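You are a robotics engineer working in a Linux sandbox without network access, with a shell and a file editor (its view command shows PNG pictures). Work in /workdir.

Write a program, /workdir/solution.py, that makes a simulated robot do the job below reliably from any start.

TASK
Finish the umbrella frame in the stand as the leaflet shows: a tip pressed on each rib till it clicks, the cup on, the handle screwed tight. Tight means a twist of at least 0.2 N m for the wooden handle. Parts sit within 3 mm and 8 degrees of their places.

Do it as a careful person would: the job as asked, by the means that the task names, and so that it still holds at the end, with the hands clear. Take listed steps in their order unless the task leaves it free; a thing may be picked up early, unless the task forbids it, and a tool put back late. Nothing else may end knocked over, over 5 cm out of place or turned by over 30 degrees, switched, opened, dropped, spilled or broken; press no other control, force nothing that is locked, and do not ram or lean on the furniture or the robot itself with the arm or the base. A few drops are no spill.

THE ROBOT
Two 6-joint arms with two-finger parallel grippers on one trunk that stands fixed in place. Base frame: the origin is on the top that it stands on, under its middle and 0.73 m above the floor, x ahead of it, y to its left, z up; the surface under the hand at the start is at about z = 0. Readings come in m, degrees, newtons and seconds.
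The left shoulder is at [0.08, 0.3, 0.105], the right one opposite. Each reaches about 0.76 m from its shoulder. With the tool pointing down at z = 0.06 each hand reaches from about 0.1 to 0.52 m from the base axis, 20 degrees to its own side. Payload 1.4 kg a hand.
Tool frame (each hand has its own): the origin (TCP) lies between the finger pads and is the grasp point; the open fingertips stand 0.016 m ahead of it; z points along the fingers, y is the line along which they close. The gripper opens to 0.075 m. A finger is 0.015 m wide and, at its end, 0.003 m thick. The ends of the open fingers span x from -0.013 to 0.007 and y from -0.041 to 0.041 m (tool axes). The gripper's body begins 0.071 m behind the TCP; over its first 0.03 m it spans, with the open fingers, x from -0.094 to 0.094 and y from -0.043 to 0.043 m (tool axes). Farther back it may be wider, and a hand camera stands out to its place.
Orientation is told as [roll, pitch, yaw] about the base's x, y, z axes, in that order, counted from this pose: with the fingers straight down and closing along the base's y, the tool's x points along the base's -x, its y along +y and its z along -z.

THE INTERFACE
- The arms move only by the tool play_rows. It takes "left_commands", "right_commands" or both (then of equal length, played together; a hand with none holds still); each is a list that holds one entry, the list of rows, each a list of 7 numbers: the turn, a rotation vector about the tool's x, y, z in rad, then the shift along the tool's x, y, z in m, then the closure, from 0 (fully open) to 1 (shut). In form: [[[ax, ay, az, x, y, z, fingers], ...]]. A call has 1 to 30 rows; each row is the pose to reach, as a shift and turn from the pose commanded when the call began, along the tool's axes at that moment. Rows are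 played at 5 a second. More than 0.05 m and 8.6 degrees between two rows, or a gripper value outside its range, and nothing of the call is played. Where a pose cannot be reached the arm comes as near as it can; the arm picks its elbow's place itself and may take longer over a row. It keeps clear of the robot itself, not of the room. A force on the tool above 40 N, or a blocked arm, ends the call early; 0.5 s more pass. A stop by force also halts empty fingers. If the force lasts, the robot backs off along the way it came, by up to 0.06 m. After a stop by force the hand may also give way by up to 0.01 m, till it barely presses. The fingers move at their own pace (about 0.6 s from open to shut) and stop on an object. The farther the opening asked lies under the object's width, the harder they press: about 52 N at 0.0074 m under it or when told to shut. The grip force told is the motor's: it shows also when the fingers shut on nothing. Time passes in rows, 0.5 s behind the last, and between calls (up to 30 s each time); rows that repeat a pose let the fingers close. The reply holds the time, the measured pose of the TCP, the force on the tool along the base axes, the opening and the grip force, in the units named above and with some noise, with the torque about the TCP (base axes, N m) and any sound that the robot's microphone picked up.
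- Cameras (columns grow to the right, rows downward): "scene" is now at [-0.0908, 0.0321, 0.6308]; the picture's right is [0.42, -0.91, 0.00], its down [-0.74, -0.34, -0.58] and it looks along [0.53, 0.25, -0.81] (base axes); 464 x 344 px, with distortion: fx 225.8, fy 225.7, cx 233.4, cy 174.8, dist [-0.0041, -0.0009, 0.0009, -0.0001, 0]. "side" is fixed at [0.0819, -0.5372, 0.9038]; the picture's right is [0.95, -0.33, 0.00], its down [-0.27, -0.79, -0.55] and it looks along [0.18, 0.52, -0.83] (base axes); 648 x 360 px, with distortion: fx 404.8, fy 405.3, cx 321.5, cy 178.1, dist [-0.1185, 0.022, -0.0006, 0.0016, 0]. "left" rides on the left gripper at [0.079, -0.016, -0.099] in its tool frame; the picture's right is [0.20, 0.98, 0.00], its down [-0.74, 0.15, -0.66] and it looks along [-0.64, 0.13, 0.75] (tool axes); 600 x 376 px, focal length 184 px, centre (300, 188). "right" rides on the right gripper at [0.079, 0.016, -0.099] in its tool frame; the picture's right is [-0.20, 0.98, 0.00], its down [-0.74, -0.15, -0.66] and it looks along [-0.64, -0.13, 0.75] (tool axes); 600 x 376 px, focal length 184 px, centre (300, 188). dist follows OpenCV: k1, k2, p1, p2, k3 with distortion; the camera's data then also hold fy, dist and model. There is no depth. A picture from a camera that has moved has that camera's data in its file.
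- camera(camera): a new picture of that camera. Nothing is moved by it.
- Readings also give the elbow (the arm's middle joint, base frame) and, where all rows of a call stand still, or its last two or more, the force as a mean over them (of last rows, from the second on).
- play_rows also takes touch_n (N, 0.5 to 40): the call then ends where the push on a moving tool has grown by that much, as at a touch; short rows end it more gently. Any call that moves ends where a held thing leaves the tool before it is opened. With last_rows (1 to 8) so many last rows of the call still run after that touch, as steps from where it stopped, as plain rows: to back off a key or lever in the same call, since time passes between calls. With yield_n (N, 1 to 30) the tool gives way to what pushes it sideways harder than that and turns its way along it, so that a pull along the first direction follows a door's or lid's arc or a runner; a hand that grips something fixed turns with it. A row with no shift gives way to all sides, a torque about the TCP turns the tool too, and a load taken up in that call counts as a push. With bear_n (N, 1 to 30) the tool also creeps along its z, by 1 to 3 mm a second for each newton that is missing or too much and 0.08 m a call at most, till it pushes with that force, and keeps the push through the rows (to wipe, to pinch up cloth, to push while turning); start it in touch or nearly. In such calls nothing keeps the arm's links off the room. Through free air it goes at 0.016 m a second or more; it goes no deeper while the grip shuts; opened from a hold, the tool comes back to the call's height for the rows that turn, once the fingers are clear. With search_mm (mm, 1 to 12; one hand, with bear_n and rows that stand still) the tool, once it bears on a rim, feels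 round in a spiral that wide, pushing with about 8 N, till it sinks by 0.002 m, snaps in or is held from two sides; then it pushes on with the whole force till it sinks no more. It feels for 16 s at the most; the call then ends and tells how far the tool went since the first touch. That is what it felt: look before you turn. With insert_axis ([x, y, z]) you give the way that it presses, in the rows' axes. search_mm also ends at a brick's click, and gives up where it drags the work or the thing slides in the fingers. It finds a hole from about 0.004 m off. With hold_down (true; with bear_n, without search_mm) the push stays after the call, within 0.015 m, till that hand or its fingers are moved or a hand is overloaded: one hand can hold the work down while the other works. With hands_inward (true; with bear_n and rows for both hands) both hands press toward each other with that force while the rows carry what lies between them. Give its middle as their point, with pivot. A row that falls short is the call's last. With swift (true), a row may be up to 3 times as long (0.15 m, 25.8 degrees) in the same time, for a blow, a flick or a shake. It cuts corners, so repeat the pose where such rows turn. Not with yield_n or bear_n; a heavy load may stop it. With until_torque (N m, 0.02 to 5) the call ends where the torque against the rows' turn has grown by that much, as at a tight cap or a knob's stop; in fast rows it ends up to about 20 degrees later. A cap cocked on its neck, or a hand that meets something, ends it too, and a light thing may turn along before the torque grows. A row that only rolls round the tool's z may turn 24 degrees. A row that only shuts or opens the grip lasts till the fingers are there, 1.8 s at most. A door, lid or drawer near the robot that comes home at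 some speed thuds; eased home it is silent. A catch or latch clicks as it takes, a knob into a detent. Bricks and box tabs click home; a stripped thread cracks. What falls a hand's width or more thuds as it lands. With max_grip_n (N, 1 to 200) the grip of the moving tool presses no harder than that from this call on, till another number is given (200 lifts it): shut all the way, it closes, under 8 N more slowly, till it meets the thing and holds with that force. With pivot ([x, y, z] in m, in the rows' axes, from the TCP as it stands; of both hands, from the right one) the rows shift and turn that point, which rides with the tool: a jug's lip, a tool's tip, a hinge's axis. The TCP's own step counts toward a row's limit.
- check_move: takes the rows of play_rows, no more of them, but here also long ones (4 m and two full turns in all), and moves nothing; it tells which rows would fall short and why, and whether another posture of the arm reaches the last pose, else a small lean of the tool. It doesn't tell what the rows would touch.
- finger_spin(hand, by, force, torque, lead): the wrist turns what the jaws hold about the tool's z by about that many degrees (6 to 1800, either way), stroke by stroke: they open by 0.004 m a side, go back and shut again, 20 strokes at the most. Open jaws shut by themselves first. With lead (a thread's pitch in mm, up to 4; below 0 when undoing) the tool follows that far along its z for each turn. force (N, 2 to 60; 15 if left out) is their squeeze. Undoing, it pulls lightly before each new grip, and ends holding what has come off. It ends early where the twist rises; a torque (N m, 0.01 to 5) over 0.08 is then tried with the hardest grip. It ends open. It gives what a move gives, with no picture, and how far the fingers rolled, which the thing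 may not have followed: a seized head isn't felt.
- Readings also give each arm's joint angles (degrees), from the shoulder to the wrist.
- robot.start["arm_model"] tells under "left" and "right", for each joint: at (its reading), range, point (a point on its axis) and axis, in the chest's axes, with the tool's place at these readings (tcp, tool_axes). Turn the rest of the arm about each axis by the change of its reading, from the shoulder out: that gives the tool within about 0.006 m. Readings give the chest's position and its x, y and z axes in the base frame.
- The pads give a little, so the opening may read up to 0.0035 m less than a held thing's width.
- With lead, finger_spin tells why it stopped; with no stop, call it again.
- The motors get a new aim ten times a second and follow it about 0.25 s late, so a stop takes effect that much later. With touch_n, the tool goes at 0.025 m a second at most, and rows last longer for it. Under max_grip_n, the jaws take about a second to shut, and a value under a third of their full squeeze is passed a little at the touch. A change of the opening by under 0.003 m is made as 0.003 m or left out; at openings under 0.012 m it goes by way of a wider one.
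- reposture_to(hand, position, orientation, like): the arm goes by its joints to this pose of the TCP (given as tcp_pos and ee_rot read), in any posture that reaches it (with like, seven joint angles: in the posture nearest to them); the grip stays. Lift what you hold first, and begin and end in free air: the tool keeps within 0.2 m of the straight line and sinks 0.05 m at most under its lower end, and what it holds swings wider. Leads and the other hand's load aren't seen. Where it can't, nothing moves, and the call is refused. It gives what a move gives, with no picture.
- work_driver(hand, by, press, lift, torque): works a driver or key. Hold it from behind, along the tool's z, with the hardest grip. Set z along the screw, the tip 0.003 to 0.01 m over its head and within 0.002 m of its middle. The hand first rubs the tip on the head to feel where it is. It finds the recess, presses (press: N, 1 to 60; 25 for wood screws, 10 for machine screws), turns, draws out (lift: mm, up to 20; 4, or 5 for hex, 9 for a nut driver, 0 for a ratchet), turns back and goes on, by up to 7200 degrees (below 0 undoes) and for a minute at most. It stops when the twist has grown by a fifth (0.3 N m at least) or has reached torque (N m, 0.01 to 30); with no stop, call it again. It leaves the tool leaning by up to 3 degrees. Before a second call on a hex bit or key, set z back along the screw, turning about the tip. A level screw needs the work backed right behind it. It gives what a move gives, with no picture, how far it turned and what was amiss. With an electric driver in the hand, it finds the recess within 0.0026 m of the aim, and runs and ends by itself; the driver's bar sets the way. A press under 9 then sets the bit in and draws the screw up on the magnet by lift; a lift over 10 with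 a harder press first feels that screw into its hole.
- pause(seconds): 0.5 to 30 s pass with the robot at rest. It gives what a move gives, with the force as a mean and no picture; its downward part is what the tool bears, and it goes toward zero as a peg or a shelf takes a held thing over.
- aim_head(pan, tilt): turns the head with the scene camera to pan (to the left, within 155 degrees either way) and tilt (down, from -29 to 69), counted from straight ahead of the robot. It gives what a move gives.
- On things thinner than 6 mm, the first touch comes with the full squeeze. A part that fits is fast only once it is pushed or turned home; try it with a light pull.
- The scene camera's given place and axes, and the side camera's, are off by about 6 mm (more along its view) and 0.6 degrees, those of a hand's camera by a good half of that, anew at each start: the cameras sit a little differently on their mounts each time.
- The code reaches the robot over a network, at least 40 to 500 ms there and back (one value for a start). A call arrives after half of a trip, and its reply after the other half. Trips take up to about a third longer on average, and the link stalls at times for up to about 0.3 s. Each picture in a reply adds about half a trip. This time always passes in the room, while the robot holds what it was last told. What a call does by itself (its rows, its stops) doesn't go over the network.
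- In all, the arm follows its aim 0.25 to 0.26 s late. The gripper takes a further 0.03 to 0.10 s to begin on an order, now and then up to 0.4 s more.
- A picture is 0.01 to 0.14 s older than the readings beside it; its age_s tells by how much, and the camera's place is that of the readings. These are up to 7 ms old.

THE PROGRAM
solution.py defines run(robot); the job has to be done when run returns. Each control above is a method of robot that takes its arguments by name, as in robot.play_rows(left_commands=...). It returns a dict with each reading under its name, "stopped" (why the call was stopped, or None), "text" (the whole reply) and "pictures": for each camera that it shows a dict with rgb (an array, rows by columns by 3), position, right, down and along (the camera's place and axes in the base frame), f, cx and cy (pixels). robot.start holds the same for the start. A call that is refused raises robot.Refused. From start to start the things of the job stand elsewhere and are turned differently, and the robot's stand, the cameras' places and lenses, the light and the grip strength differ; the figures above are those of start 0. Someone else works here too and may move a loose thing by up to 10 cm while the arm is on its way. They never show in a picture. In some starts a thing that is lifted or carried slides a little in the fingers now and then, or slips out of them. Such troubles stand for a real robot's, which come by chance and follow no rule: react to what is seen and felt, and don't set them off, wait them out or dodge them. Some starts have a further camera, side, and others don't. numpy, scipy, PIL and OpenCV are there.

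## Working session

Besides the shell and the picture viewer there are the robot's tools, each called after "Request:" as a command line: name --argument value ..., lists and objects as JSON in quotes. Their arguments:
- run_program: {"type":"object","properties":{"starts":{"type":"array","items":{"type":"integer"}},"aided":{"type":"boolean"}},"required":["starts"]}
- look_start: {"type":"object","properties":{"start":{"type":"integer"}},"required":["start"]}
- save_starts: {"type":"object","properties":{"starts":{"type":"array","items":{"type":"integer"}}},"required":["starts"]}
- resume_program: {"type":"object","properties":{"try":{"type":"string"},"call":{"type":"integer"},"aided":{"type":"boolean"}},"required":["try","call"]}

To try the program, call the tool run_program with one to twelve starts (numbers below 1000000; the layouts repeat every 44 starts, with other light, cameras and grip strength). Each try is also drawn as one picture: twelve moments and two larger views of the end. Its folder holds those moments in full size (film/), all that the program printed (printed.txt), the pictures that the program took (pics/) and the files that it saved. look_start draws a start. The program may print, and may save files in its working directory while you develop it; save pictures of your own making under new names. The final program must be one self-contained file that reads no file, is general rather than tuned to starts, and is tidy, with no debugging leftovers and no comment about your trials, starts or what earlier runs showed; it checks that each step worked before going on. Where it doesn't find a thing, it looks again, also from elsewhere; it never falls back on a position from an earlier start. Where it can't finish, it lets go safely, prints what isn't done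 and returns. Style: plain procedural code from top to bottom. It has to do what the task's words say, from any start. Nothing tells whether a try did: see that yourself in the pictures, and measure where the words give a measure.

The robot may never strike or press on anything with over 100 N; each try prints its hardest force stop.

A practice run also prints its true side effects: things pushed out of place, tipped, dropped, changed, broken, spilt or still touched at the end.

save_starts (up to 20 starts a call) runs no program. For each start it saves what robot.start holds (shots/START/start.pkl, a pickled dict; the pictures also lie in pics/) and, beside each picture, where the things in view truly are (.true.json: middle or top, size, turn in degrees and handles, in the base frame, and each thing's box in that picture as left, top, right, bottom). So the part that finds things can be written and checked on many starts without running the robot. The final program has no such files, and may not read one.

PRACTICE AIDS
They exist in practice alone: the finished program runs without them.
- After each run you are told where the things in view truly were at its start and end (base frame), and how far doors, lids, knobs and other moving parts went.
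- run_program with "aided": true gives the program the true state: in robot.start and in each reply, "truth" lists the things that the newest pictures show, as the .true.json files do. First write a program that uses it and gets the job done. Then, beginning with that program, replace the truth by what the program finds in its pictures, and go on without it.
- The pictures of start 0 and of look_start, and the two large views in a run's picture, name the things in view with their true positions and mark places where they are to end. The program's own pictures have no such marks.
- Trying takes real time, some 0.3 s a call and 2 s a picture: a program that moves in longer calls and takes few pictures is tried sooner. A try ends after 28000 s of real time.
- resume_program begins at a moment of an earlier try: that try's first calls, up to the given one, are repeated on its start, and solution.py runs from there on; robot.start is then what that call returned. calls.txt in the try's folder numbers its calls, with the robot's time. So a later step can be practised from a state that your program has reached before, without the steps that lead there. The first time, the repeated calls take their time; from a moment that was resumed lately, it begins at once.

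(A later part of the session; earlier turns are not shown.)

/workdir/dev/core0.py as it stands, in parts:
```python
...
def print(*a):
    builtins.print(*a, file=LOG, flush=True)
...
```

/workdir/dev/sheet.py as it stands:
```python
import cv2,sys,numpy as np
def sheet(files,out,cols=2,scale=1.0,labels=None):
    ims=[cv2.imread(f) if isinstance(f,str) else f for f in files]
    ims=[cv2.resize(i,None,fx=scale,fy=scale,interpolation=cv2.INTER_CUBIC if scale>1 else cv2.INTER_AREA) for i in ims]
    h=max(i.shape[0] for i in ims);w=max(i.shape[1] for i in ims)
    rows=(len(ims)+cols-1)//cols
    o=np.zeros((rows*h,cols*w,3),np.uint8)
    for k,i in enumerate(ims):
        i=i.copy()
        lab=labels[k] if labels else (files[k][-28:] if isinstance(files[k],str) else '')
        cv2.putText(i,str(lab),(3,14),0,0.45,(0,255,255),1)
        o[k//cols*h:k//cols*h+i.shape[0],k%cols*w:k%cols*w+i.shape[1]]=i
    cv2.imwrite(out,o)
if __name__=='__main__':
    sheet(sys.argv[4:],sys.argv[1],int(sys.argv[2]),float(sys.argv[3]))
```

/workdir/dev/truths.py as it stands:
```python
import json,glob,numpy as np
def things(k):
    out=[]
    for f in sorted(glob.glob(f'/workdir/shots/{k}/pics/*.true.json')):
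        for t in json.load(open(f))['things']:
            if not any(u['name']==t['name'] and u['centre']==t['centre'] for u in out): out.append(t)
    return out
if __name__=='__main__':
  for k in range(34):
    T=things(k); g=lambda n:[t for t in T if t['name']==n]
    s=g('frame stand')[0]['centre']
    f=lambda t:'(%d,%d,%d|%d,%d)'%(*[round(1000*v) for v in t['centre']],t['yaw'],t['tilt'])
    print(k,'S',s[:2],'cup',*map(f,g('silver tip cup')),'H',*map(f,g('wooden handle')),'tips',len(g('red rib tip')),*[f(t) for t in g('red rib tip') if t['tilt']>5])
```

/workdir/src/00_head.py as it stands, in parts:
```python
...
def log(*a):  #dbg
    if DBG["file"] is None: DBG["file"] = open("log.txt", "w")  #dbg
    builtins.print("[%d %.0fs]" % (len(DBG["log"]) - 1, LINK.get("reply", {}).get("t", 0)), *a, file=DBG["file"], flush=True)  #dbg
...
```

View /workdir/runs/033_start4/film.png

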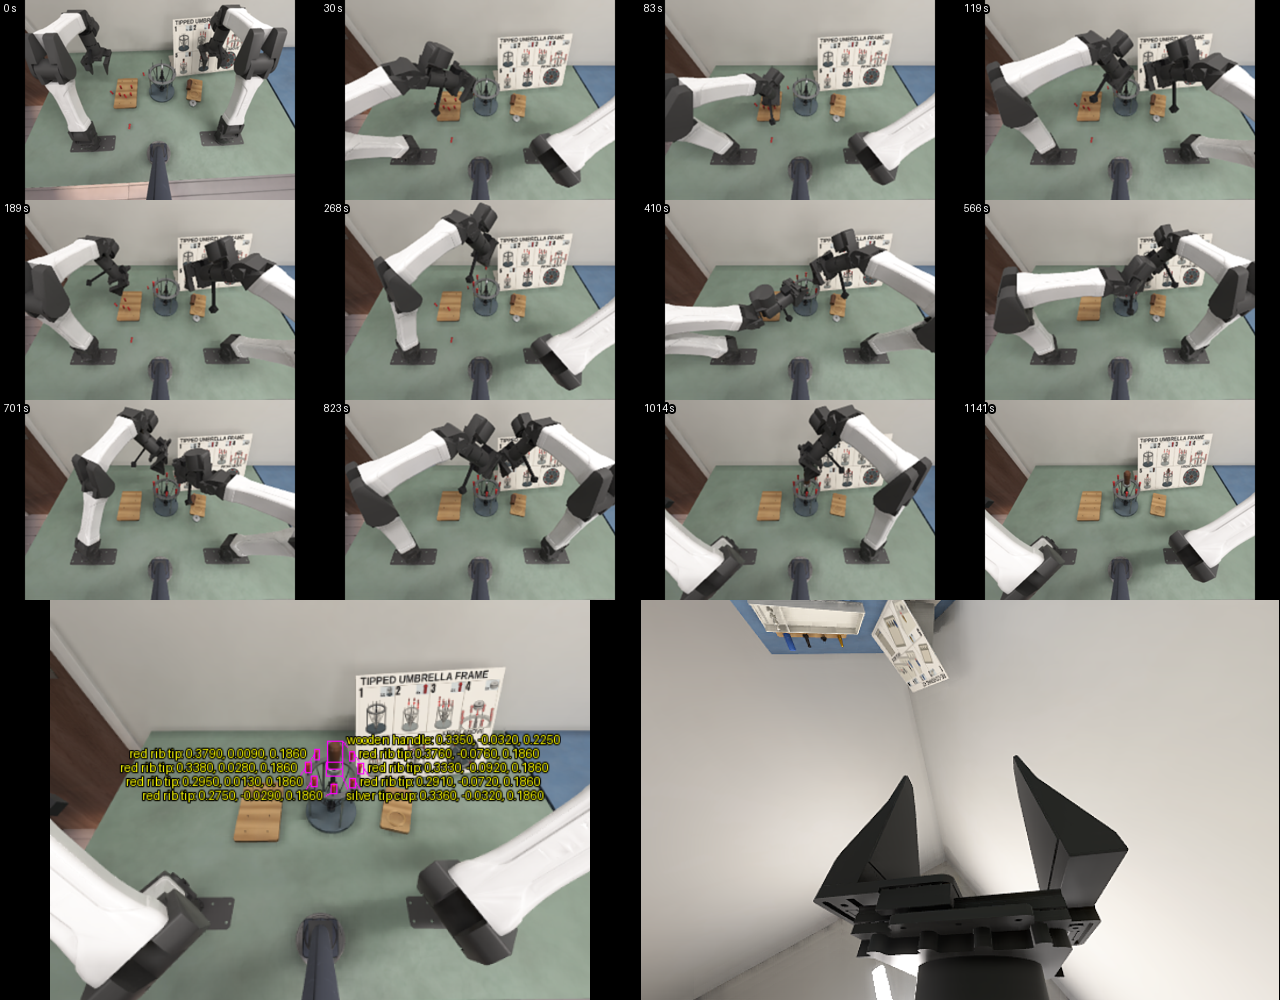

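```bash
cd /workdir && for k in 4 5 6; do echo "--- $k"; W=130 P="PICK|===|LOST|SEARCH|SET DOWN|NOT CAUGHT|NO WAY|SCREW|Trace|Error|CHECK|REFUSED|STOP" dev/sm 033 $k; tail -n 1 runs/033_start$k/log.txt; done
```

```text
--- 4
[51 74s] PICK tip [314. 142. 25.] yaw -118 tilt 0 s0.78 f0.54 err [-2.5 2.9 -0.6] 0 left m1.10 d1.08 skew 0 lean 28 open 31.6 back
[88 121s] === MOUNTED tip 3
[91 126s] PICK tip [364. 141. 25.] yaw 152 tilt 0 s0.78 f0.50 err [-2.4 1.7 -0.6] 0 left m1.10 d1.02 skew 0 lean 28 open 31.6 back
[135 185s] === MOUNTED tip 2
[138 189s] PICK tip [364. 200. 25.] yaw 94 tilt 0 s0.78 f0.57 err [-2.2 0.3 -0.7] 0 left m1.01 d1.01 skew 0 lean 40 open 31.6 back
[176 237s] === MOUNTED tip 1
[179 242s] PICK tip [314. 201. 25.] yaw 126 tilt 0 s0.78 f0.52 err [-2.2 0.8 -0.7] 0 left m1.01 d1.01 skew 0 lean 40 open 31.6 bac
[219 298s] === MOUNTED tip 0
[222 303s] PICK tip [342. 256. 5.] yaw 40 tilt 87 s0.78 f0.50 err [-4.4 1.8 0.1] 85 left m1.10 d1.10 skew 0 lean 82 open 31.6 back
[258 354s] STOP stopped in row 19 (left hand): the arm was blocked; the commanded pose is now the measured one []
[263 359s] === MOUNTED tip 5
[267 366s] PICK tip [141. 137. 5.] yaw -5 tilt 87 s0.78 f0.54 err [ 0.3 -1.9 0.2] 85 left m1.03 d1.03 skew 0 lean 92 open 31.6 bac
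[308 424s] STOP stopped in row 6 (left hand): the arm was blocked; the commanded pose is now the measured one []
[310 428s] STOP stopped in row 12 (left hand): the arm was blocked; the commanded pose is now the measured one []
[312 434s] STOP stopped in row 26 (left hand): the arm was blocked; the commanded pose is now the measured one []
[317 439s] === MOUNTED tip 4
[321 444s] PICK tip [308. 171. 17.] yaw -145 tilt 86 s0.78 f0.44 err [-3.4 -2.3 0.1] 85 left m0.69 d0.69 skew 0 lean 62 open 31.6 
[376 531s] NOT CAUGHT
[399 564s] NOT CAUGHT
[432 608s] === MOUNTED tip 6
[435 614s] PICK tip [473. 76. 5.] yaw -165 tilt 86 s0.79 f0.38 err [-4. -1.9 -0.1] 85 left m0.81 d0.00 skew 90 lean 35 open 48.6 b
[447 632s] SET DOWN left 0.83 [186.1 113. 19.3]
[458 655s] PICK tip [191. 123. 5.] yaw 161 tilt 87 s0.79 f0.36 err [-2.2 8.3 0.2] 85 right m0.76 d0.60 skew 0 lean 72 open 31.6 ba
[502 725s] NOT CAUGHT
[528 763s] STOP stopped in row 5 (right hand): the arm was blocked; the commanded pose is now the measured one []
[530 766s] STOP stopped in row 10 (right hand): the arm was blocked; the commanded pose is now the measured one []
[535 772s] === MOUNTED tip 7
[542 783s] PICK cup [ 257. -198. 8.] yaw 156 tilt 0 s0.73 f0.38 err [ 2.8 -6. 0.2] 0 left m1.01 d1.01 skew 0 lean 40 open 60.0 bac
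[589 851s] === MOUNTED cup stud
[592 854s] PICK handle [ 369. -186. 27.] yaw -14 tilt 87 s0.69 f0.23 err [-0.3 1.9 -0.4] 87 right m1.03 d1.03 skew 0 lean 92 open 
[630 906s] === MOUNTED handle stud
[630 906s] SCREW right 40 94 -6
[708 1116s] STOP stopped in row 9 (right hand): the torque grew by the amount asked; the commanded pose is now the measured one []
[726 1141s] real time 1154 cpu 70
--- 5
[51 90s] PICK tip [313. 302. 25.] yaw -142 tilt 1 s0.79 f0.31 err [-3.7 2.4 -0.7] 0 left m1.01 d1.01 skew 0 lean 40 open 31.6 back
[89 153s] === MOUNTED tip 7
[92 159s] PICK tip [365. 240. 25.] yaw 134 tilt 0 s0.78 f0.30 err [-1.9 1.2 -0.7] 0 left m1.01 d1.01 skew 0 lean 40 open 31.6 back
[126 211s] === MOUNTED tip 0
[129 217s] PICK tip [315. 241. 25.] yaw -178 tilt 0 s0.78 f0.30 err [-0.9 0.5 -0.6] 0 left m1.01 d1.01 skew 0 lean 40 open 31.6 ba
[175 291s] === MOUNTED tip 6
[178 298s] PICK tip [370. 352. 5.] yaw 56 tilt 86 s0.78 f0.26 err [-4.3 1.9 0.1] 85 left m1.10 d1.10 skew 0 lean 82 open 31.6 back
[224 379s] STOP stopped in row 4 (left hand): the arm was blocked; the commanded pose is now the measured one []
[226 385s] STOP stopped in row 23 (left hand): the arm was blocked; the commanded pose is now the measured one []
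[228 392s] STOP stopped in row 26 (left hand): the arm was blocked; the commanded pose is now the measured one []
[233 398s] === MOUNTED tip 5
[237 406s] PICK tip [363. 300. 25.] yaw -162 tilt 0 s0.77 f0.35 err [-2.3 -0.4 -0.7] 0 left m1.01 d1.01 skew 0 lean 40 open 31.6 b
[279 474s] === MOUNTED tip 1
[282 479s] PICK tip [503. 213. 5.] yaw -51 tilt 87 s0.80 f0.35 err [-0.9 0.9 0.1] 85 left m0.62 d0.55 skew 0 lean 92 open 23.6 bac
[338 579s] === MOUNTED tip 2
[341 587s] PICK tip [263. 128. 5.] yaw -176 tilt 86 s0.71 f0.25 err [-4.9 -2.5 0.2] 85 left m0.52 d0.52 skew 0 lean 52 open 31.6 b
[379 674s] PICK tip [265. 130. 5.] yaw -176 tilt 86 s0.72 f0.28 err [-2.9 -0.7 0.1] 85 left m0.51 d0.51 skew 13 lean 59 open 33.1 
[436 781s] === MOUNTED tip 3
[439 786s] PICK tip [252. 72. 5.] yaw 177 tilt 87 s0.75 f0.47 err [1.8 6.4 0.3] 85 right m0.26 d0.26 skew 0 lean 52 open 31.6 back
[489 876s] === MOUNTED tip 4
[492 882s] PICK cup [194. -75. 8.] yaw -77 tilt 1 s0.64 f0.38 err [-2.2 4.8 0.3] 0 right m1.01 d1.01 skew 0 lean 40 open 60.0 back
[534 956s] === MOUNTED cup stud
[537 961s] PICK handle [288. -28. 15.] yaw -26 tilt 86 s0.69 f0.38 err [ 2.4 4. -0. ] 87 right m0.76 d0.76 skew 0 lean 72 open 52.
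[572 1021s] === MOUNTED handle stud
[572 1021s] SCREW left 40 11 -89
[650 1260s] STOP stopped in row 9 (left hand): the torque grew by the amount asked; the commanded pose is now the measured one []
[666 1288s] real time 1180 cpu 69
--- 6
[51 85s] PICK tip [414. 138. 25.] yaw 154 tilt 0 s0.79 f0.58 err [-0.6 -2.6 -0.6] 0 left m1.01 d1.01 skew 0 lean 40 open 31.6 back
[102 169s] === MOUNTED tip 1
[105 174s] PICK tip [414. 201. 25.] yaw 170 tilt 0 s0.78 f0.53 err [ 0.3 -0.2 -0.6] 0 left m1.01 d1.01 skew 0 lean 40 open 31.6 ba
[148 246s] === MOUNTED tip 2
[151 251s] PICK tip [362. 141. 25.] yaw 166 tilt 0 s0.77 f0.53 err [-1. -0.9 -0.6] 0 left m1.01 d1.01 skew 0 lean 40 open 31.6 bac
[197 329s] === MOUNTED tip 3
[200 334s] PICK tip [363. 202. 25.] yaw 136 tilt 0 s0.80 f0.58 err [-0.7 0.2 -0.6] 0 left m1.01 d1.01 skew 0 lean 40 open 31.6 bac
[255 429s] === MOUNTED tip 4
[258 434s] PICK tip [153. 181. 5.] yaw -80 tilt 87 s0.75 f0.52 err [ 2. -0.2 0.2] 85 left m0.75 d0.75 skew 0 lean 72 open 31.6 bac
[308 519s] STOP stopped in row 6 (left hand): the arm was blocked; the commanded pose is now the measured one []
[310 523s] STOP stopped in row 12 (left hand): the arm was blocked; the commanded pose is now the measured one []
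[312 530s] STOP stopped in row 26 (left hand): the arm was blocked; the commanded pose is now the measured one []
[314 534s] STOP stopped in row 18 (left hand): the arm was blocked; the commanded pose is now the measured one []
[319 540s] === MOUNTED tip 6
[323 547s] PICK tip [303. 319. 5.] yaw -5 tilt 87 s0.77 f0.48 err [-4.9 -0.2 0.2] 85 left m1.10 d0.63 skew 0 lean 82 open 31.6 bac
[364 608s] STOP stopped in row 4 (left hand): the arm was blocked; the commanded pose is now the measured one []
[366 614s] STOP stopped in row 23 (left hand): the arm was blocked; the commanded pose is now the measured one []
[371 620s] === MOUNTED tip 5
[375 629s] PICK tip [537. 292. 5.] yaw 131 tilt 86 s0.77 f0.49 err [-3.1 -1.2 -0. ] 85 left m0.39 d0.39 skew -13 lean 51 open 33.4
[424 719s] STOP stopped in row 4 (left hand): the arm was blocked; the commanded pose is now the measured one []
[429 725s] === MOUNTED tip 0
[433 731s] PICK tip [298. 33. 5.] yaw 123 tilt 86 s0.77 f0.58 err [1.1 2.5 0.2] 85 right m0.49 d0.49 skew 0 lean 62 open 31.6 back
[451 763s] NO WAY right [ 13.7039 15.1355 72.6767 60.9269 34.5724 -50.3481]
[484 818s] === MOUNTED tip 7
[487 822s] PICK cup [ 414. -183. 20.] yaw 39 tilt 1 s0.72 f0.28 err [-11.5 -9.6 11.8] 0 right m1.01 d1.01 skew 0 lean 40 open 60.0
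[515 871s] PICK cup [ 427. -174. 8.] yaw -122 tilt 0 s0.74 f0.47 err [ 2. -0.7 -0.2] 0 right m1.01 d1.01 skew 0 lean 40 open 60.0 
[528 892s] PICK cup [ 416. -175. 15.] yaw 18 tilt 1 s0.62 f0.37 err [-9.6 -1.2 6.8] 0 right m1.01 d1.01 skew 0 lean 40 open 60.0 b
[541 912s] PICK cup [ 411. -176. 20.] yaw 23 tilt 1 s0.74 f0.29 err [-13.9 -2.8 11.8] 0 right m1.01 d1.01 skew 0 lean 40 open 60.0
[550 926s] PICK cup [ 411. -176. 20.] yaw 23 tilt 1 s0.74 f0.29 err [-13.9 -2.8 11.8] 0 left m0.70 d0.70 skew 0 lean 40 open 60.0 
[589 1011s] PICK cup [ 411. -179. 20.] yaw 0 tilt 1 s0.72 f0.32 err [-14.4 -5.5 12. ] 0 right m0.51 d0.51 skew 0 lean 40 open 60.0
[618 1060s] PICK cup [ 425. -174. 8.] yaw 173 tilt 0 s0.72 f0.43 err [-0.1 -0.1 0. ] 0 right m0.61 d0.61 skew 13 lean 40 open 52.0
[660 1132s] === MOUNTED cup stud
[663 1136s] PICK handle [ 284. -245. 15.] yaw -81 tilt 87 s0.73 f0.42 err [ 0.6 -1.4 -0.1] 87 right m1.10 d1.10 skew 0 lean 82 ope
[708 1216s] === MOUNTED handle stud
[708 1216s] SCREW right 45 89 -11
[786 1445s] STOP stopped in row 10 (right hand): the torque grew by the amount asked; the commanded pose is now the measured one [
[801 1470s] real time 1316 cpu 62
```

```bash
cd /workdir && for k in 4 5 6; do echo "--- $k"; W=150 P="===|bear 1|bear 2|STOP|HEARD|hover" dev/sm 033 $k | sed -e 's/stopped in //; s/; the commanded pose is now the measured one \[\]//; s/| true//' | awk '/hover/{h=$0; n=0; buf=""; next} /===/{ if (n>2) printf "%s\n%s", h, buf; n=0; buf=""; next} {n++; buf=buf $0 "\n"}'; done
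```

```text
--- 4
[62 92s] hover left 3 0.78 yaw 312 lean 28 [51. 10. 66. 74. 90. 6.]
[81 114s] bear 14 0 [ -1.6 0.2 176.7] [0.48, -1.44, 11.21] 0.0098  [-2.1 0.3 0.2] 1
[83 116s] HEARD snap
[83 116s] bear 18 0 [ -2.5 1. 171. ] [0.59, -1.07, 17.26] 0.0098  [-2.8 1. -0.5] 2
[101 139s] hover left 2 0.78 yaw 324 lean 28 [44. 14. 61. 75. 91. 11.]
[128 178s] bear 14 0 [ -1.5 0.3 176.6] [-1.12, 0.34, 10.02] 0.0098  [-1.4 0.2 0.1] 1
[130 180s] HEARD snap
[130 180s] bear 18 0 [ -2.2 1.3 170.9] [0.22, -1.92, 16.45] 0.0098  [-2. 0.9 -0.6] 2
[149 207s] hover left 1 1.1 yaw 324 lean 40 [42. 10. 71. 57. 91. 9.]
[169 230s] bear 14 0 [ -2. 1.2 175.4] [0.4, -0.62, 10.5] 0.0098  [-1.4 0.6 -2.1] 1
[171 232s] HEARD snap
[171 232s] bear 18 0 [ -2.7 1.4 168.9] [1.08, -1.14, 17.42] 0.0098  [-1.9 0.7 -2.6] 1
[190 260s] hover left 0 1.31 yaw 324 lean 40 [45. 21. 56. 60. 93. 11.]
[212 291s] bear 14 0 [ -1.2 1.8 175.1] [2.02, -1.16, 12.27] 0.0098  [-1.1 1.4 -1.4] 1
[214 292s] HEARD snap
[214 292s] bear 18 0 [ -1.7 3.3 167.9] [1.51, -1.19, 17.61] 0.0098  [-1.4 2.8 -3.6] 1
[234 321s] hover left 5 0.87 yaw 336 lean 82 [ 76. -7. 119. -11. 140. 12.]
[252 344s] bear 14 0 [ -0.1 0.5 175.4] [-0.31, 0.25, 12.53] 0.0098  [ 0. 0.1 -2.1] 5
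[254 345s] bear 18 0 [ -1.7 0.3 168.6] [-0.12, -0.7, 16.92] 0.0098  [-1.5 -0.2 -7.9] 5
[256 349s] bear 18 4 [ -3.9 -1.6 167.3] [0.59, 0.14, 17.02] 0.0098  [-3.7 -1.9 -9.2] 5
[258 354s] HEARD snap
[258 354s] STOP row 19 (left hand): the arm was blocked
[258 354s] bear 23 5 [ 0.5 -0.9 173. ] [-0.16, 0.31, 21.77] 0.0098  [ 0.5 -1. 0.5] 4
[287 396s] hover left 4 0.8 yaw 312 lean 92 [ 64. -30. 146. -31. 105. 3.]
[308 424s] STOP row 6 (left hand): the arm was blocked
[308 424s] bear 14 0 [ 0.5 0. 179.3] [1.51, -3.36, 11.75] 0.0098  [ 1.2 -1.3 2.8] 4
[310 428s] STOP row 12 (left hand): the arm was blocked
[310 428s] bear 18 0 [ -2.3 1.2 177.8] [1.74, -2.06, 15.35] 0.0098  [-2.5 -3.2 1.3] 5
[312 434s] HEARD snap
[312 434s] STOP row 26 (left hand): the arm was blocked
[312 434s] bear 18 4 [ -1.7 -0.2 174.3] [-1.5, 1.68, 17.89] 0.0098  [-2. -3.7 1.8] 2
[347 485s] hover left 6 1.27 yaw 336 lean 61 [ 66. 7. 86. 32. 125. 27.]
[425 601s] bear 14 0 [ 0.3 2. 175.2] [0.56, -0.45, 11.02] 0.0098  [ 2.7 0.2 -1.3] 1
[427 603s] HEARD snap
[427 603s] bear 18 0 [ -1.2 2.5 167.4] [0.18, -1.46, 17.33] 0.0098  [ 1.3 0.5 -4.1] 2
[476 683s] hover right 7 0.67 yaw 24 lean 71 [ 42. -22. 121. 12. 107. 10.]
[528 763s] STOP row 5 (right hand): the arm was blocked
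[528 763s] bear 14 0 [ 0.4 -0.1 178.6] [1.0, 0.22, 11.78] 0.0098  [1.6 1. 2.1] 1
[530 766s] HEARD snap
[530 766s] STOP row 10 (right hand): the arm was blocked
[530 766s] bear 18 0 [ -0.6 -1.1 173.5] [2.62, 2.18, 15.77] 0.0098  [1.8 0.1 1. ] 5
--- 5
[61 109s] hover left 7 1.22 yaw 324 lean 40 [40. 10. 71. 60. 92. 5.]
[82 145s] bear 14 0 [ -1.3 2.1 175.8] [0.81, -0.73, 11.33] 0.0096  [-1.6 2.8 -1.7] 3
[84 147s] HEARD snap
[84 147s] bear 18 0 [ -2.7 2.3 169.4] [0.7, -0.87, 17.41] 0.0096  [-2.8 2.9 -2.2] 3
[103 181s] hover left 0 0.92 yaw 324 lean 39 [33. 8. 74. 60. 87. -1.]
[119 203s] bear 14 0 [ -1.4 1.6 175.9] [-0.06, -0.14, 11.01] 0.01  [-1. 1. -0.6] 2
[121 205s] HEARD snap
[121 205s] bear 18 0 [ -2.6 1.7 169.5] [1.66, -1.19, 17.24] 0.01  [-2.1 1. -2. ] 3
[145 245s] hover left 6 0.86 yaw 312 lean 40 [44. 5. 76. 59. 87. -1.]
[168 283s] bear 14 0 [ -0.8 2.6 176.1] [0.32, -0.97, 11.63] 0.01  [-1. 1.9 -0.4] 1
[170 285s] HEARD snap
[170 285s] bear 18 0 [ -2.5 2.8 169.2] [0.99, -1.42, 17.48] 0.01  [-2.6 2. -3.3] 1
[196 332s] hover left 5 0.78 yaw 336 lean 82 [ 67. -29. 135. -5. 133. 8.]
[222 376s] bear 14 0 [ -2.1 0.8 175.1] [2.41, -2.41, 11.64] 0.0096  [-1.8 0.3 -2.4] 5
[224 379s] STOP row 4 (left hand): the arm was blocked
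[224 379s] bear 18 0 [ -0.8 0.7 177.4] [0.5, -0.8, 17.3] 0.0096  [-0.6 0.5 -0.1] 5
[226 385s] STOP row 23 (left hand): the arm was blocked
[226 385s] bear 18 4 [ -1. 0.4 177.2] [0.91, -0.5, 17.47] 0.0096  [-0.8 0.3 0.7] 5
[228 392s] HEARD snap
[228 392s] STOP row 26 (left hand): the arm was blocked
[228 392s] bear 23 5 [ -1.5 0.5 171.9] [1.31, -1.25, 22.61] 0.0096  [-1.2 0.1 -0.6] 5
[254 437s] hover left 1 0.86 yaw 336 lean 40 [31. -1. 83. 58. 93. 7.]
[272 465s] bear 14 0 [ -1.1 2.1 176.6] [1.53, -0.32, 11.63] 0.01  [-1.1 1.6 0.1] 4
[274 468s] HEARD snap
[274 468s] bear 18 0 [ -1.7 2.1 170.8] [1.06, -0.18, 16.55] 0.01  [-1.6 1.5 -0.7] 4
[301 515s] hover left 2 0.78 yaw 300 lean 92 [ 3. -35. 149. -28. 33. 4.]
[331 570s] bear 14 0 [ -0.5 -0.2 173. ] [2.12, -1.82, 11.32] 0.0096  [-0.6 0. -3.5] 4
[333 572s] HEARD snap
[333 572s] bear 18 0 [ -2.2 0.2 165.3] [-0.84, -0.83, 16.44] 0.0096  [-1. 0.4 -6.2] 4
[398 714s] hover left 3 0.82 yaw 324 lean 58 [ 37. -34. 116. 40. 90. 4.]
[429 772s] bear 14 0 [ -1.4 1. 173. ] [1.83, -1.25, 10.69] 0.0096  [-1.5 0.1 -4.5] 2
[431 774s] HEARD snap
[431 774s] bear 18 0 [ -3. 3.8 164.5] [1.22, -0.6, 16.66] 0.0096  [-2. 2.8 -8. ] 5
[461 832s] hover right 4 0.81 yaw 48 lean 51 [ 64. -2. 89. 40. 102. 10.]
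[482 867s] bear 14 0 [ -4. -0.3 175.6] [0.5, 0.64, 11.91] 0.0096  [-3.7 -0.5 -0.9] 1
[484 869s] HEARD snap
[484 869s] bear 18 0 [ -4.2 -1.7 167.5] [0.77, 1.37, 16.65] 0.0096  [-3.8 -1.7 -4. ] 0
--- 6
[61 102s] hover left 1 0.82 yaw 324 lean 40 [37. 24. 52. 67. 90. 2.]
[87 145s] bear 14 0 [ -1.9 0.7 175.3] [-0.29, 0.32, 11.61] 0.0097  [-2.3 -0.1 -1.2] 1
[89 146s] bear 18 0 [ -3.6 0.5 169. ] [1.12, -0.56, 18.0] 0.0097  [-3.7 -0.4 -3.5] 1
[91 151s] bear 18 4 [ -2. 2.1 168.6] [-0.86, 0.16, 18.17] 0.0097  [-2.4 1.2 -3.9] 1
[93 156s] bear 23 5 [ -2.1 3. 162.5] [-0.3, -0.2, 21.73] 0.0097  [-2.3 2. -9. ] 1
[95 161s] bear 29 6 [ -0.8 1.1 159.3] [1.68, -1.38, 29.22] 0.0097  [ -2.1 1.2 -12.2] 11
[118 200s] hover left 2 0.81 yaw 324 lean 40 [39. 12. 68. 62. 92. 3.]
[141 238s] bear 14 0 [ -2. 0.7 176. ] [1.31, -0.81, 11.85] 0.0097  [-1.8 0.6 -0.5] 1
[143 240s] HEARD snap
[143 240s] bear 18 0 [ -2.6 2.1 169.3] [1.7, -1.31, 17.05] 0.0097  [-2.3 1.8 -2.2] 1
[163 274s] hover left 3 0.81 yaw 312 lean 40 [43. 7. 75. 61. 87. -3.]
[190 321s] bear 14 0 [ -2. 0.5 176.2] [0.25, -0.09, 12.19] 0.0097  [-2.3 0.6 -0.3] 3
[192 323s] HEARD snap
[192 323s] bear 18 0 [ -1.9 2.9 169.8] [0.7, -0.91, 17.59] 0.0097  [-2.1 2.7 -1.7] 4
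[213 358s] hover left 4 0.81 yaw 312 lean 40 [50. 12. 69. 62. 91. 3.]
[248 421s] bear 14 0 [ -1.1 1.6 175.8] [0.0, -0.24, 11.63] 0.0097  [-1.2 1.3 -0.7] 1
[250 422s] HEARD snap
[250 422s] bear 18 0 [ -2.6 1.4 169.9] [0.85, -1.16, 17.38] 0.0097  [-2.6 0.9 -1.6] 0
[281 472s] hover left 6 1.06 yaw 324 lean 72 [ 54. 4. 101. 6. 107. 8.]
[308 519s] STOP row 6 (left hand): the arm was blocked
[308 519s] bear 14 0 [ -0.6 -1.3 179.9] [1.26, -2.25, 12.24] 0.0097  [-1.7 -0.9 1.4] 6
[310 523s] STOP row 12 (left hand): the arm was blocked
[310 523s] bear 18 0 [ -0.6 -1.1 179.2] [-0.68, -0.42, 16.62] 0.0097  [-1.6 -0.8 1.7] 5
[312 530s] STOP row 26 (left hand): the arm was blocked
[312 530s] bear 18 4 [ -1. -0.8 177.7] [-0.8, -0.36, 16.92] 0.0097  [-2. -0.5 1.2] 5
[314 534s] HEARD snap
[314 534s] STOP row 18 (left hand): the arm was blocked
[314 534s] bear 23 5 [ -2. 0.9 171.7] None 0.0097  [-1.9 0. -0.8] 3
[334 565s] hover left 5 0.91 yaw 348 lean 82 [ 69. 4. 109. -7. 145. 13.]
[362 606s] bear 14 0 [ -0.9 0.4 177. ] [0.86, 0.08, 11.89] 0.0097  [-0.6 -0.2 -0.5] 5
[364 608s] STOP row 4 (left hand): the arm was blocked
[364 608s] bear 18 0 [ -0.1 0.2 177.5] [0.28, 0.39, 16.6] 0.0097  [ 0.2 -0.1 1. ] 5
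[366 614s] HEARD snap
[366 614s] STOP row 23 (left hand): the arm was blocked
[366 614s] bear 18 4 [ 0.1 0.5 172.7] [-0.6, -0.84, 17.01] 0.0097  [ 0.5 -0. 0.2] 6
[394 665s] hover left 0 1.31 yaw 288 lean 51 [ 32. 27. 54. 57. 61. -28.]
[422 717s] bear 14 0 [ -0.2 2.6 174.6] [2.01, -1.42, 12.2] 0.0097  [-0. 2.1 -1.9] 2
[424 719s] HEARD snap
[424 719s] STOP row 4 (left hand): the arm was blocked
[424 719s] bear 18 0 [ 0.6 1.3 173.3] [1.58, -0.07, 17.88] 0.0097  [0.8 0.9 0.8] 0
[451 763s] hover right 7 0.79 yaw 84 lean 61 [ 14. 15. 73. 61. 35. -50.]
[477 810s] bear 14 0 [ -0.8 -1.8 175.8] [1.06, 0.8, 11.5] 0.0097  [-0.2 -2. -0.7] 1
[479 812s] HEARD snap
[479 812s] bear 18 0 [ -0.5 -4.1 169.9] [0.71, 0.27, 16.77] 0.0097  [ 0.2 -3.1 -1.6] 2
```

```bash
cd /workdir && W=170 P="." dev/sm 033 6 76 102 | grep -v -E "locate|settle"; python3 - <<'E'
import pickle
L=pickle.load(open('runs/033_start6/log.pkl','rb'))
for i in range(84,97):
    print(i, L[i]['tag'], L[i].get('heard'), L[i].get('t'))
E
W=170 P="." dev/sm 033 6 640 801 | grep -v -E "locate|settle|refine" | tail -n 42
```

```text
[79 135s] held [-0.1 0.3 4.6] [-0.0065 0.0117 0.9999] [0.54 0.59] in tool [-1.2 -0.4 5.9] 38 | true [-0.7 -0.1 1.1] 2
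[82 140s] bear 4 0.0 [ -0.1 0.3 181.9] [-2.72, 1.67, -0.03] 0.0097 | true [0.2 0.1 0.4] 1
[83 142s] bear 8 0.0 [ -0.3 0.2 178.8] [-0.54, 0.3, 4.87] 0.0097 | true [-1. -0.1 0.3] 1
[85 142s] held [ 0.2 -0.1 -5.8] [-0.0105 0.0136 0.9999] [0.5 0.53] in tool [-1.9 -0.4 5.9] 38 | true [-0.6 -0.4 0.7] 1
[87 145s] bear 14 0 [ -1.9 0.7 175.3] [-0.29, 0.32, 11.61] 0.0097 | true [-2.3 -0.1 -1.2] 1
[89 146s] bear 18 0 [ -3.6 0.5 169. ] [1.12, -0.56, 18.0] 0.0097 | true [-3.7 -0.4 -3.5] 1
[91 151s] bear 18 4 [ -2. 2.1 168.6] [-0.86, 0.16, 18.17] 0.0097 | true [-2.4 1.2 -3.9] 1
[93 156s] bear 23 5 [ -2.1 3. 162.5] [-0.3, -0.2, 21.73] 0.0097 | true [-2.3 2. -9. ] 1
[95 161s] bear 29 6 [ -0.8 1.1 159.3] [1.68, -1.38, 29.22] 0.0097 | true [ -2.1 1.2 -12.2] 11
[98 163s] held [ 0.2 -0.2 -12.1] [-0.0136 0.0232 0.9996] [0.46 0.41] in tool [ 0.6 -0.1 3. ] 39 | true [-1.5 0.5 1.3] 10
[102 169s] sits right tip 1 [0.1 0.1 0.1] [0.73] | true [-0.5 0.5 0.6] 1
[102 169s] === MOUNTED tip 1
[102 169s] PLAN tip [414. 198. 26.] yaw 135 tilt 0 s1.04 f0.48 err [ 0.8 -3.4 -0.5] 0 left value 1.01
84 picture left None None
85 picture right None None
86 check None None
87 move None 144.7
88 check None None
89 move None 146.5
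90 check None None
91 move None 151.4
92 check None None
93 move None 156.4
94 check None None
95 move None 161.2
96 move None 163.2
[656 1126s] held [ 0.6 -0.3 -30.5] [-0.0285 0.0415 0.9987] [0.51 0.47] in tool [ 5.6 -1.4 13.5] 41 | true [0.4 0.1 1.5] 4
[660 1132s] sits left cup stud [0.3 0.2 0.3] [0.46] | true [0.3 0.1 0.8] 0
[660 1132s] === MOUNTED cup stud
[660 1132s] PLAN handle [ 285. -246. 15.] yaw -90 tilt 87 s0.53 f0.00 err [ 1.7 -2.7 -0. ] 87 right value 1.10
[663 1136s] PICK handle [ 284. -245. 15.] yaw -81 tilt 87 s0.73 f0.42 err [ 0.6 -1.4 -0.1] 87 right m1.10 d1.10 skew 0 lean 82 open 52.0 back True
[666 1141s] again handle [ 281. -246. 14.] yaw -81 tilt 87 s0.73 f0.42 err [-2.4 -3. -1.1] 87 [0.37] 0.99 moved [-3. -1.6 -1. ]
[671 1154s] come down False [0.2 0.3 0.5] [0.3, -0.7, 1.9]
[672 1154s] again handle [ 282. -247. 14.] yaw -82 tilt 87 s0.73 f0.42 err [-1.7 -3.8 -1. ] 87 [0.32] 0.95 moved [ 0.5 -0.8 0.2]
[672 1154s] between: miss [ 1.1 -0.1 -0.2]
[675 1158s] hover right stud 0.81 yaw 36 lean 82 [ 41. -18. 118. -2. 95. 3.]
[678 1167s] watch left [1.04, 0.84, 0.81] 42
[681 1167s] held [-3.9 -1.7 12. ] [-0.0001 -0.0147 0.9999] [0.6 0.46] in tool [ 0.6 -0.4 3.8] 81 | true [-0.9 -0.2 3. ] 0
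[688 1184s] held [-1.6 0.2 1.9] [0.0025 0.0189 0.9998] [0.56 0.61] in tool [ 2.8 -0.4 4.2] 82 | true [-0.5 0.8 0.9] 1
[695 1200s] held [-0.9 0.5 5.4] [0.0186 0.0223 0.9996] [0.64 0.49] in tool [ 3. -0.5 4.8] 83 | true [-0.4 0.2 0.3] 1
[698 1204s] held [0.2 0.2 4.4] [0.0086 0.0181 0.9998] [0.59 0.7 ] in tool [ 3.1 -0.3 4.1] 82 | true [-0.6 -0.3 1.4] 1
[704 1210s] held [ -0.2 -0.1 -10.1] [0.0043 0.0017 1. ] [0.6 0.66] in tool [ 3. -0.6 2.6] 83 | true [-0. -1.1 0.9] 0
[708 1216s] sits left handle stud [ 0. -0.3 5.4] [0.65] | true [-0. -0.2 0.9] 0
[708 1216s] === MOUNTED handle stud
[708 1216s] SCREW right 45 89 -11
[716 1238s] stroke 100 0.09 0.0304 ([0.387, -0.03, 0.23], 113.0, 0)
[721 1253s] stroke 100 0.09 0.0304 ([0.387, -0.03, 0.229], 14.0, 0)
[726 1268s] stroke 100 0.09 0.0304 ([0.387, -0.03, 0.229], -86.0, 0)
[731 1283s] stroke 100 0.08 0.0304 ([0.387, -0.03, 0.229], 176.0, 0)
[736 1299s] stroke 100 0.07 0.0304 ([0.387, -0.03, 0.228], 77.0, 0)
[741 1313s] stroke 100 0.08 0.0304 ([0.387, -0.03, 0.228], -22.0, 0)
[746 1327s] stroke 100 0.09 0.0304 ([0.387, -0.03, 0.228], -120.0, 0)
[751 1343s] stroke 100 0.04 0.0304 ([0.387, -0.03, 0.227], 140.0, 0)
[756 1358s] stroke 100 0.03 0.0304 ([0.387, -0.03, 0.227], 42.0, 0)
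[761 1372s] stroke 100 0.06 0.0304 ([0.387, -0.03, 0.227], -58.0, 0)
[766 1387s] stroke 100 0.05 0.03 ([0.387, -0.03, 0.226], -156.0, 0)
[771 1402s] stroke 100 0.07 0.0304 ([0.387, -0.03, 0.226], 105.0, 0)
[776 1417s] stroke 100 0.07 0.0304 ([0.387, -0.03, 0.226], 5.0, 0)
[781 1433s] stroke 100 0.04 0.0304 ([0.387, -0.03, 0.225], -94.0, 0)
[786 1445s] STOP stopped in row 10 (right hand): the torque grew by the amount asked; the commanded pose is now the measured one []
[786 1445s] stroke 57 -0.2 0.0304 ([0.387, -0.03, 0.225], -151.0, 0)
[787 1446s] step [0.09, 0.06, 0.27] ([0.387, -0.03, 0.225], -151.0, 0)
[788 1448s] step [0.15, 0.07, 0.27] ([0.387, -0.03, 0.225], -154.0, 0)
[789 1449s] step [0.2, 0.07, 0.32] ([0.387, -0.03, 0.225], -157.0, 0)
[790 1450s] step [0.27, 0.03, 0.39] ([0.387, -0.03, 0.225], -159.0, 0)
[791 1451s] step [0.29, 0.04, 0.53] ([0.387, -0.03, 0.225], -162.0, 0)
[799 1464s] sits right handle stud [0.2 0.2 0.3] [0.64] | true [0.1 0.1 0.8] 0
[801 1470s] real time 1316 cpu 62
```

```bash
cd /workdir && W=170 P="." dev/sm 033 3 282 306 | grep -v -E "locate|settle"; cat dev/pv.py; python3 dev/pv.py 033_start3 291 240 245 209
```

```text
[282 463s] SET DOWN left 1.11 [347.3 206.9 27.1]
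[288 476s] PLAN tip [352. 205. 14.] yaw -154 tilt 0 s0.70 f0.00 err [-0.3 -1.3 -0.5] 0 right value 1.01
[291 483s] refine tip [(0.61, 0.38), (0.55, 0.25)]
[291 483s] SEARCH tip [0.3521 0.2054 0.0135]
[300 500s] board [388. 71. 0.] 0 0.7
[300 500s] board [ 376. -334. 0.] -10 0.62
[300 500s] part tip [351. 208. 14.] yaw 0 tilt 0 s0.74 f0.00 err [-0.9 1.7 -0.5] 0
[300 500s] part tip [432. 143. 5.] yaw 144 tilt 87 s0.69 f0.00 err [-4.5 1.3 0.2] 85
[300 500s] part tip [370. 237. 5.] yaw 56 tilt 86 s0.59 f0.38 err [17.6 30.6 -8.8] 0
[300 500s] part tip [235. 80. 5.] yaw 126 tilt 87 s0.56 f0.00 err [-1.3 0.3 0.2] 85
[300 500s] part tip [ 379. -212. 5.] yaw 126 tilt 87 s0.47 f0.00 err [-0.3 -0.3 0.2] 85
[300 500s] part cup [ 275. -120. 8.] yaw 0 tilt 0 s0.38 f0.00 err [-0.3 0.3 0. ] 0
[300 500s] part handle [524. 546. 15.] yaw 72 tilt 87 s0.34 f0.00 err [ 65.1 834.1 -0.3] 87
[300 500s] PLAN tip [351. 208. 14.] yaw 0 tilt 0 s0.74 f0.00 err [-0.9 1.7 -0.5] 0 right value 1.01
[306 516s] refine tip [(0.6, 0.44), (0.55, 0.3)]
[306 516s] SEARCH tip [0.3514 0.2084 0.0135]
# usage: pv.py RUN_start idx... [-k scale] : views with the known parts' outlines (state after the picture)
exec(open('/workdir/dev/lib.py').read())
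L=runlog(sys.argv[1]); ims=[]
half=int(os.environ.get('HALF',110)); k=float(os.environ.get('K',2))
for i in map(int,sys.argv[2:]):
    if not L[i]['tag'].startswith('picture'): print(i,'no picture',[j for j in range(i-3,i+4) if L[j]['tag'].startswith('picture')]); continue
    v=logview(L,i); restore(L[min(i+1,len(L)-1)])
    parts=list(WORLD['parts'])+[in_world(ARM[s]['held'],*v['hands'][s][:2]) for s in SIGN if ARM[s]['held']]
    pts=np.vstack([outline(v['p'],c) for c in parts]) if parts else ()
    if v['cam'] in SIGN:
        p,R,_=v['hands'][v['cam']]; c=np.array([float(x)/1000 for x in os.environ['AT'].split(',')]) if 'AT' in os.environ else p+R[:,2]*0.02-UP*0.02
        ims.append(crop(v,c,half,k,pts))
    else: ims.append(cv2.resize(whole(v,2,pts),(int(2*half*k),)*2))
n=int(os.environ.get('N',3)); ims+=[ims[0]*0]*(-len(ims)%n)
cv2.imwrite('/workdir/dev/a.png',np.vstack([np.hstack(ims[i:i+n]) for i in range(0,len(ims),n)]))
```

View /workdir/dev/a.png

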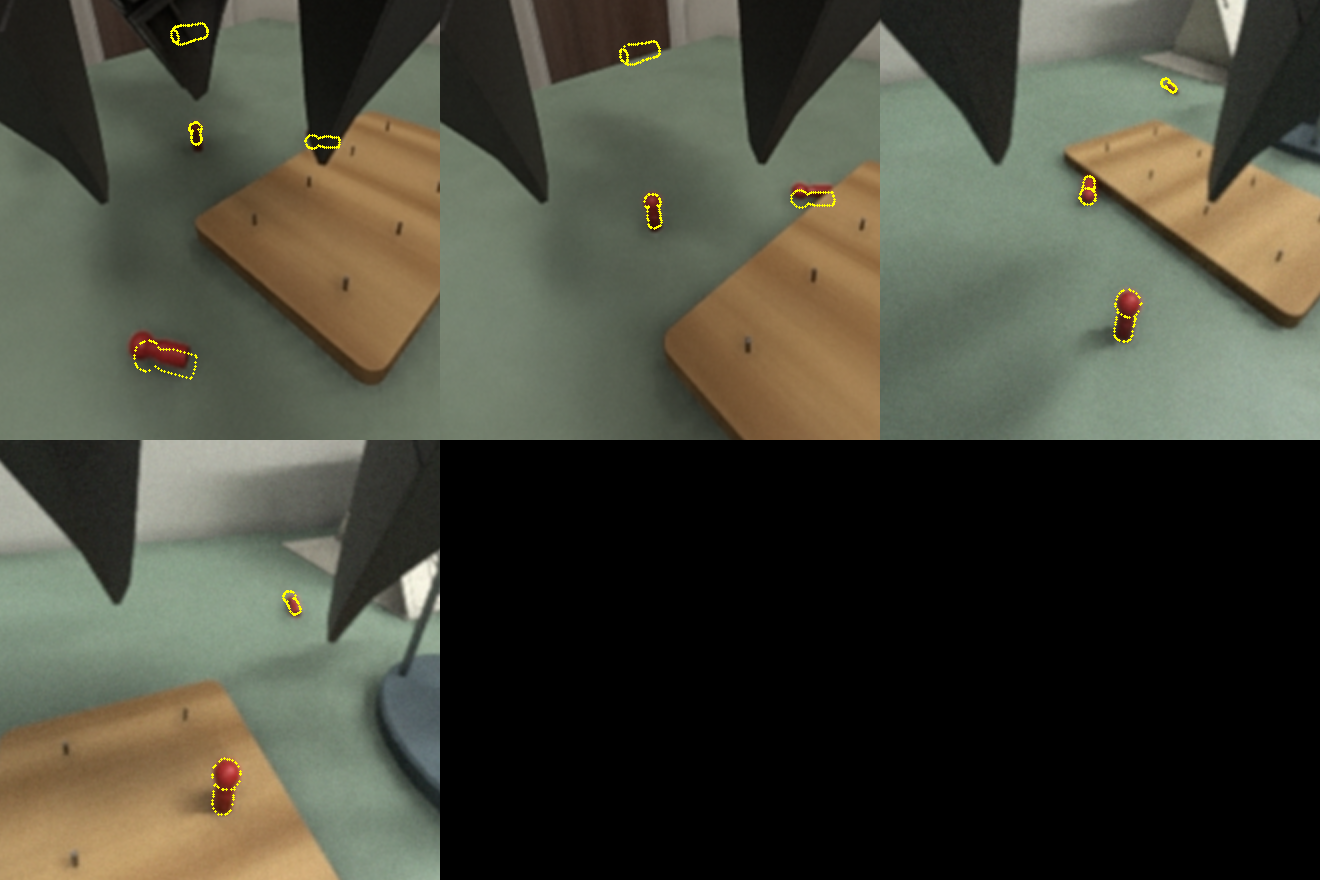

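```bash
cd /workdir && cat dev/v7.py; cat dev/lib.py
```

```text
exec(open('/workdir/dev/lib.py').read())
D=data(RUNS[0]); 
for s in SIGN: ARM[s]['cal']=np.zeros(12)
def world(T):
    g = lambda n: [t for t in T if t["name"] == n]
    WORLD.update(stand=np.array(g("frame stand")[0]["centre"]) * [1, 1, 0],failed=[],installs={},tipped=set())
    WORLD["wall"] = WORLD["stand"][0] + 0.35
    l = g("tipping leaflet")[0]; yaw = (l["yaw"] + 90) * DEG
    WORLD["leaflet"] = (np.array(l["centre"]) * [1, 1, 0] - heading(yaw) * 0.0965 + heading(yaw + math.pi / 2) * 0.21, yaw)
    WORLD["boards"] = [dict(centre=np.array(t["centre"]) * [1, 1, 0], yaw=(t["yaw"] + 90) * DEG, size=s) for n, s in zip(("tip board", "handle board"), BOARD_SIZES) for t in g(n)]
    WORLD["parts"] = []
    for n, kind in (("red rib tip", "tip"), ("silver tip cup", "cup"), ("wooden handle", "handle")):
        for t in g(n):
            tilt=t["tilt"]; yaw=(t["yaw"]+180)*DEG
            if kind=='cup' and tilt>5:
                b=min(WORLD['boards'],key=lambda b:norm(b['centre']-t['centre'])); loc=(t['centre']-b['centre'])@rz(b['yaw']); k=np.argmax(np.abs(loc[:2])-np.array(b['size'])/2); yaw=yaw_of(rz(b['yaw'])[:,k]*np.sign(loc[k]))
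            a = UP * math.cos(tilt * DEG) + heading(yaw) * math.sin(tilt * DEG)
            WORLD["parts"].append(dict(kind=kind, base=np.array(t["centre"]) - a * SHAPES[kind]["height"] / 2, axis=a,score=0.7))
if __name__=='__main__':
  for k in range(int(sys.argv[1]),int(sys.argv[2])):
    world(things(k)); t0=time.time(); line=[]
    for part in sorted(WORLD['parts'],key=lambda p:(p['kind']!='tip',p['kind'],is_standing(p))):
        WORLD['tipped']=set() if part['kind']=='tip' else set(range(8))
        P=picks(part); P+=picks(part,SKEWS) if max([0,*map(direct_merit,P)])<0.4 else []; d=max([0,*map(direct_merit,P)]); m=max([0]+[p['merit'] for p in P])
        tag=part['kind'][0].upper() if is_standing(part) else part['kind'][0]
        d>0.25 or line.append( '%s(%.2f/%.2f@%d,%d)'%(tag,d,m,*mm(middle_of(part)[:2])))
    print(k,' '.join(line),round(time.time()-t0,1),flush=True)
import sys,os,glob,json
sys.path.insert(0,'/workdir/dev')
from sheet import sheet
from truths import things
for _f in sorted(glob.glob('/workdir/src/*.py')): exec(compile(open(_f).read(),_f,'exec'))
def log(*a): print(*a)
WORLD.update({"tipped":set(),"on stud":[],"parts":[],"boards":[]})
def runlog(run):
    return pickle.load(open(glob.glob(f'/workdir/runs/{run}*')[0]+'/log.pkl' if '_' not in run else f'/workdir/runs/{run}/log.pkl','rb'))
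def restore(e):
    a,w=pickle.loads(e['state']); ARM.clear(); ARM.update(a); WORLD.clear(); WORLD.update(w)
def logview(L,i):
    e=L[i]; c=list(e['pictures'])[0]; v=make_view(e['pictures'][c]); v['raw']=np.asarray(e['pictures'][c]['rgb']); v['cam']=v['camera']=c; v['n']=i; v['arms']=e.get('arms'); v['hands']=e.get('hands',{}); v['truth']=e.get('truth')
    if 'view' in e: v['p'],v['R']=e['view']; v['tool']=e['tool']; v['q']=e.get('q'); v['side']=c
    return v
def logviews(L): return {i:logview(L,i) for i,e in enumerate(L) if e['tag'].startswith('picture')}
def crop(v,c,half,k,pts=(),gamma=1.0,img=None,col=(0,255,255)):
    u=project(v,np.array(c)) if len(c)==3 else np.array(c,float)
    M=np.array([[k,0,-k*(u[0]-half)],[0,k,-k*(u[1]-half)]],float)
    img=v.get('raw',v['rgb']) if img is None else img
    im=cv2.warpAffine((255*np.clip(img[...,::-1]/255,0,1)**gamma).astype(np.uint8),M,(int(2*half*k),)*2,flags=cv2.INTER_CUBIC)
    if len(pts):
        for q in project(v,np.array(pts)[:,:3]): cv2.circle(im,tuple(((q-u+half)*k).round().astype(int)),1,col,-1)
    return cv2.rotate(im,cv2.ROTATE_180) if v.get('cam') in SIGN else im
def whole(v,k=1,pts=(),img=None):
    img=v.get('raw',v['rgb']) if img is None else img
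    im=cv2.resize(np.clip(img[...,::-1],0,255).astype(np.uint8),None,fx=k,fy=k,interpolation=cv2.INTER_CUBIC)
    if len(pts):
        for u in project(v,np.array(pts)[:,:3]): cv2.circle(im,tuple(np.clip((u+0.5)*k-0.5,-1e4,1e4).round().astype(int)),1,(0,255,255),-1)
    return cv2.rotate(im,cv2.ROTATE_180) if v.get('cam') in SIGN else im
def data(run):
    D=pickle.load(open(f'/workdir/dev/data/{run}.pkl','rb')); ARM.clear(); ARM.update(D['ARM']); WORLD.clear(); WORLD.update(D['WORLD'])
    for v in D['cal']+D['close']+[D['scene']]: v.update(rgb=cv2.GaussianBlur(v['raw'].astype(np.float32),(0,0),0.6),size=v['raw'].shape[:2],hands={},camera=v['cam'])
    WORLD['table']={}
    D['off']=WORLD['stand']-D['st']
    return D
RUNS=sorted((os.path.basename(f)[:-4] for f in glob.glob('/workdir/dev/data/*.pkl')),key=lambda r:int(r.split('start')[1]))
NAMES={'tip':'red rib tip','cup':'silver tip cup','handle':'wooden handle'}
```

```bash
cd /workdir && (python3 dev/v7.py 0 17 > /tmp/a.txt & python3 dev/v7.py 17 34 > /tmp/b.txt; wait; cat /tmp/a.txt /tmp/b.txt); python3 - <<'E'
import sys; sys.path.insert(0,'/workdir/dev')
from truths import things
import numpy as np
for n in ("red rib tip","silver tip cup","wooden handle"):
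    P=np.array([t['centre'] for k in range(34) for t in things(k) if t['name']==n]); print(n,len(P),P.min(0),P.max(0))
print([ (k,len([t for t in things(k) if t['name']=='red rib tip'])) for k in range(34)])
E
```

```text
0 t(0.00/0.00@174,170) 2.9
1 t(0.00/0.00@108,273) 4.1
2 t(0.00/0.00@473,235) t(0.00/0.68@522,4) h(0.14/0.76@466,-227) 3.0
3 t(0.23/0.56@433,142) t(0.17/0.17@376,-211) t(0.00/0.36@556,-96) h(0.08/0.95@456,-288) 3.4
4 t(0.15/0.81@471,76) 3.4
5  2.6
6  2.9
7 t(0.00/0.00@272,169) t(0.00/0.55@539,111) 2.7
8 t(0.21/0.23@594,127) t(0.00/0.11@471,171) C(0.25/0.44@512,139) 2.6
9 t(0.13/1.10@399,244) 3.7
10 t(0.00/0.08@555,38) 3.0
11 t(0.00/0.57@529,-8) t(0.00/0.42@517,45) 2.9
12 t(0.23/0.23@326,-69) t(0.22/0.65@418,112) 3.1
13 h(0.22/0.80@278,-133) 4.0
14 h(0.15/0.71@514,13) 2.7
15 t(0.00/0.44@508,-28) t(0.00/0.00@626,-1) 3.7
16  2.7
17  2.3
18  1.6
19  2.8
20 t(0.09/0.22@184,101) 3.5
21 t(0.21/0.21@134,303) t(0.19/0.19@364,107) h(0.23/0.32@359,-70) 3.2
22  2.2
23  3.4
24  2.5
25 t(0.00/0.20@37,92) C(0.11/0.11@84,-40) h(0.15/0.39@100,66) 3.9
26 t(0.00/0.99@249,36) 2.5
27 t(0.20/0.38@155,284) 3.1
28 t(0.20/0.44@443,118) 2.7
29 t(0.25/0.71@280,96) h(0.21/0.76@335,-155) 3.7
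30 t(0.00/0.00@231,269) 2.7
31 t(0.21/0.67@393,183) t(0.04/0.07@364,99) 2.5
32 t(0.00/0.00@63,43) 3.0
33 h(0.02/0.43@264,-61) 2.8
red rib tip 248 [ 0.037 -0.257  0.005] [0.651 0.467 0.026]
silver tip cup 34 [ 0.084 -0.286  0.008] [0.512 0.147 0.016]
wooden handle 34 [ 0.1   -0.35   0.015] [0.514 0.203 0.027]
[(0, 7), (1, 8), (2, 8), (3, 8), (4, 8), (5, 7), (6, 8), (7, 8), (8, 8), (9, 6), (10, 8), (11, 8), (12, 8), (13, 8), (14, 7), (15, 8), (16, 5), (17, 8), (18, 2), (19, 7), (20, 8), (21, 8), (22, 8), (23, 8), (24, 8), (25, 8), (26, 6), (27, 7), (28, 6), (29, 8), (30, 8), (31, 5), (32, 8), (33, 7)]
```

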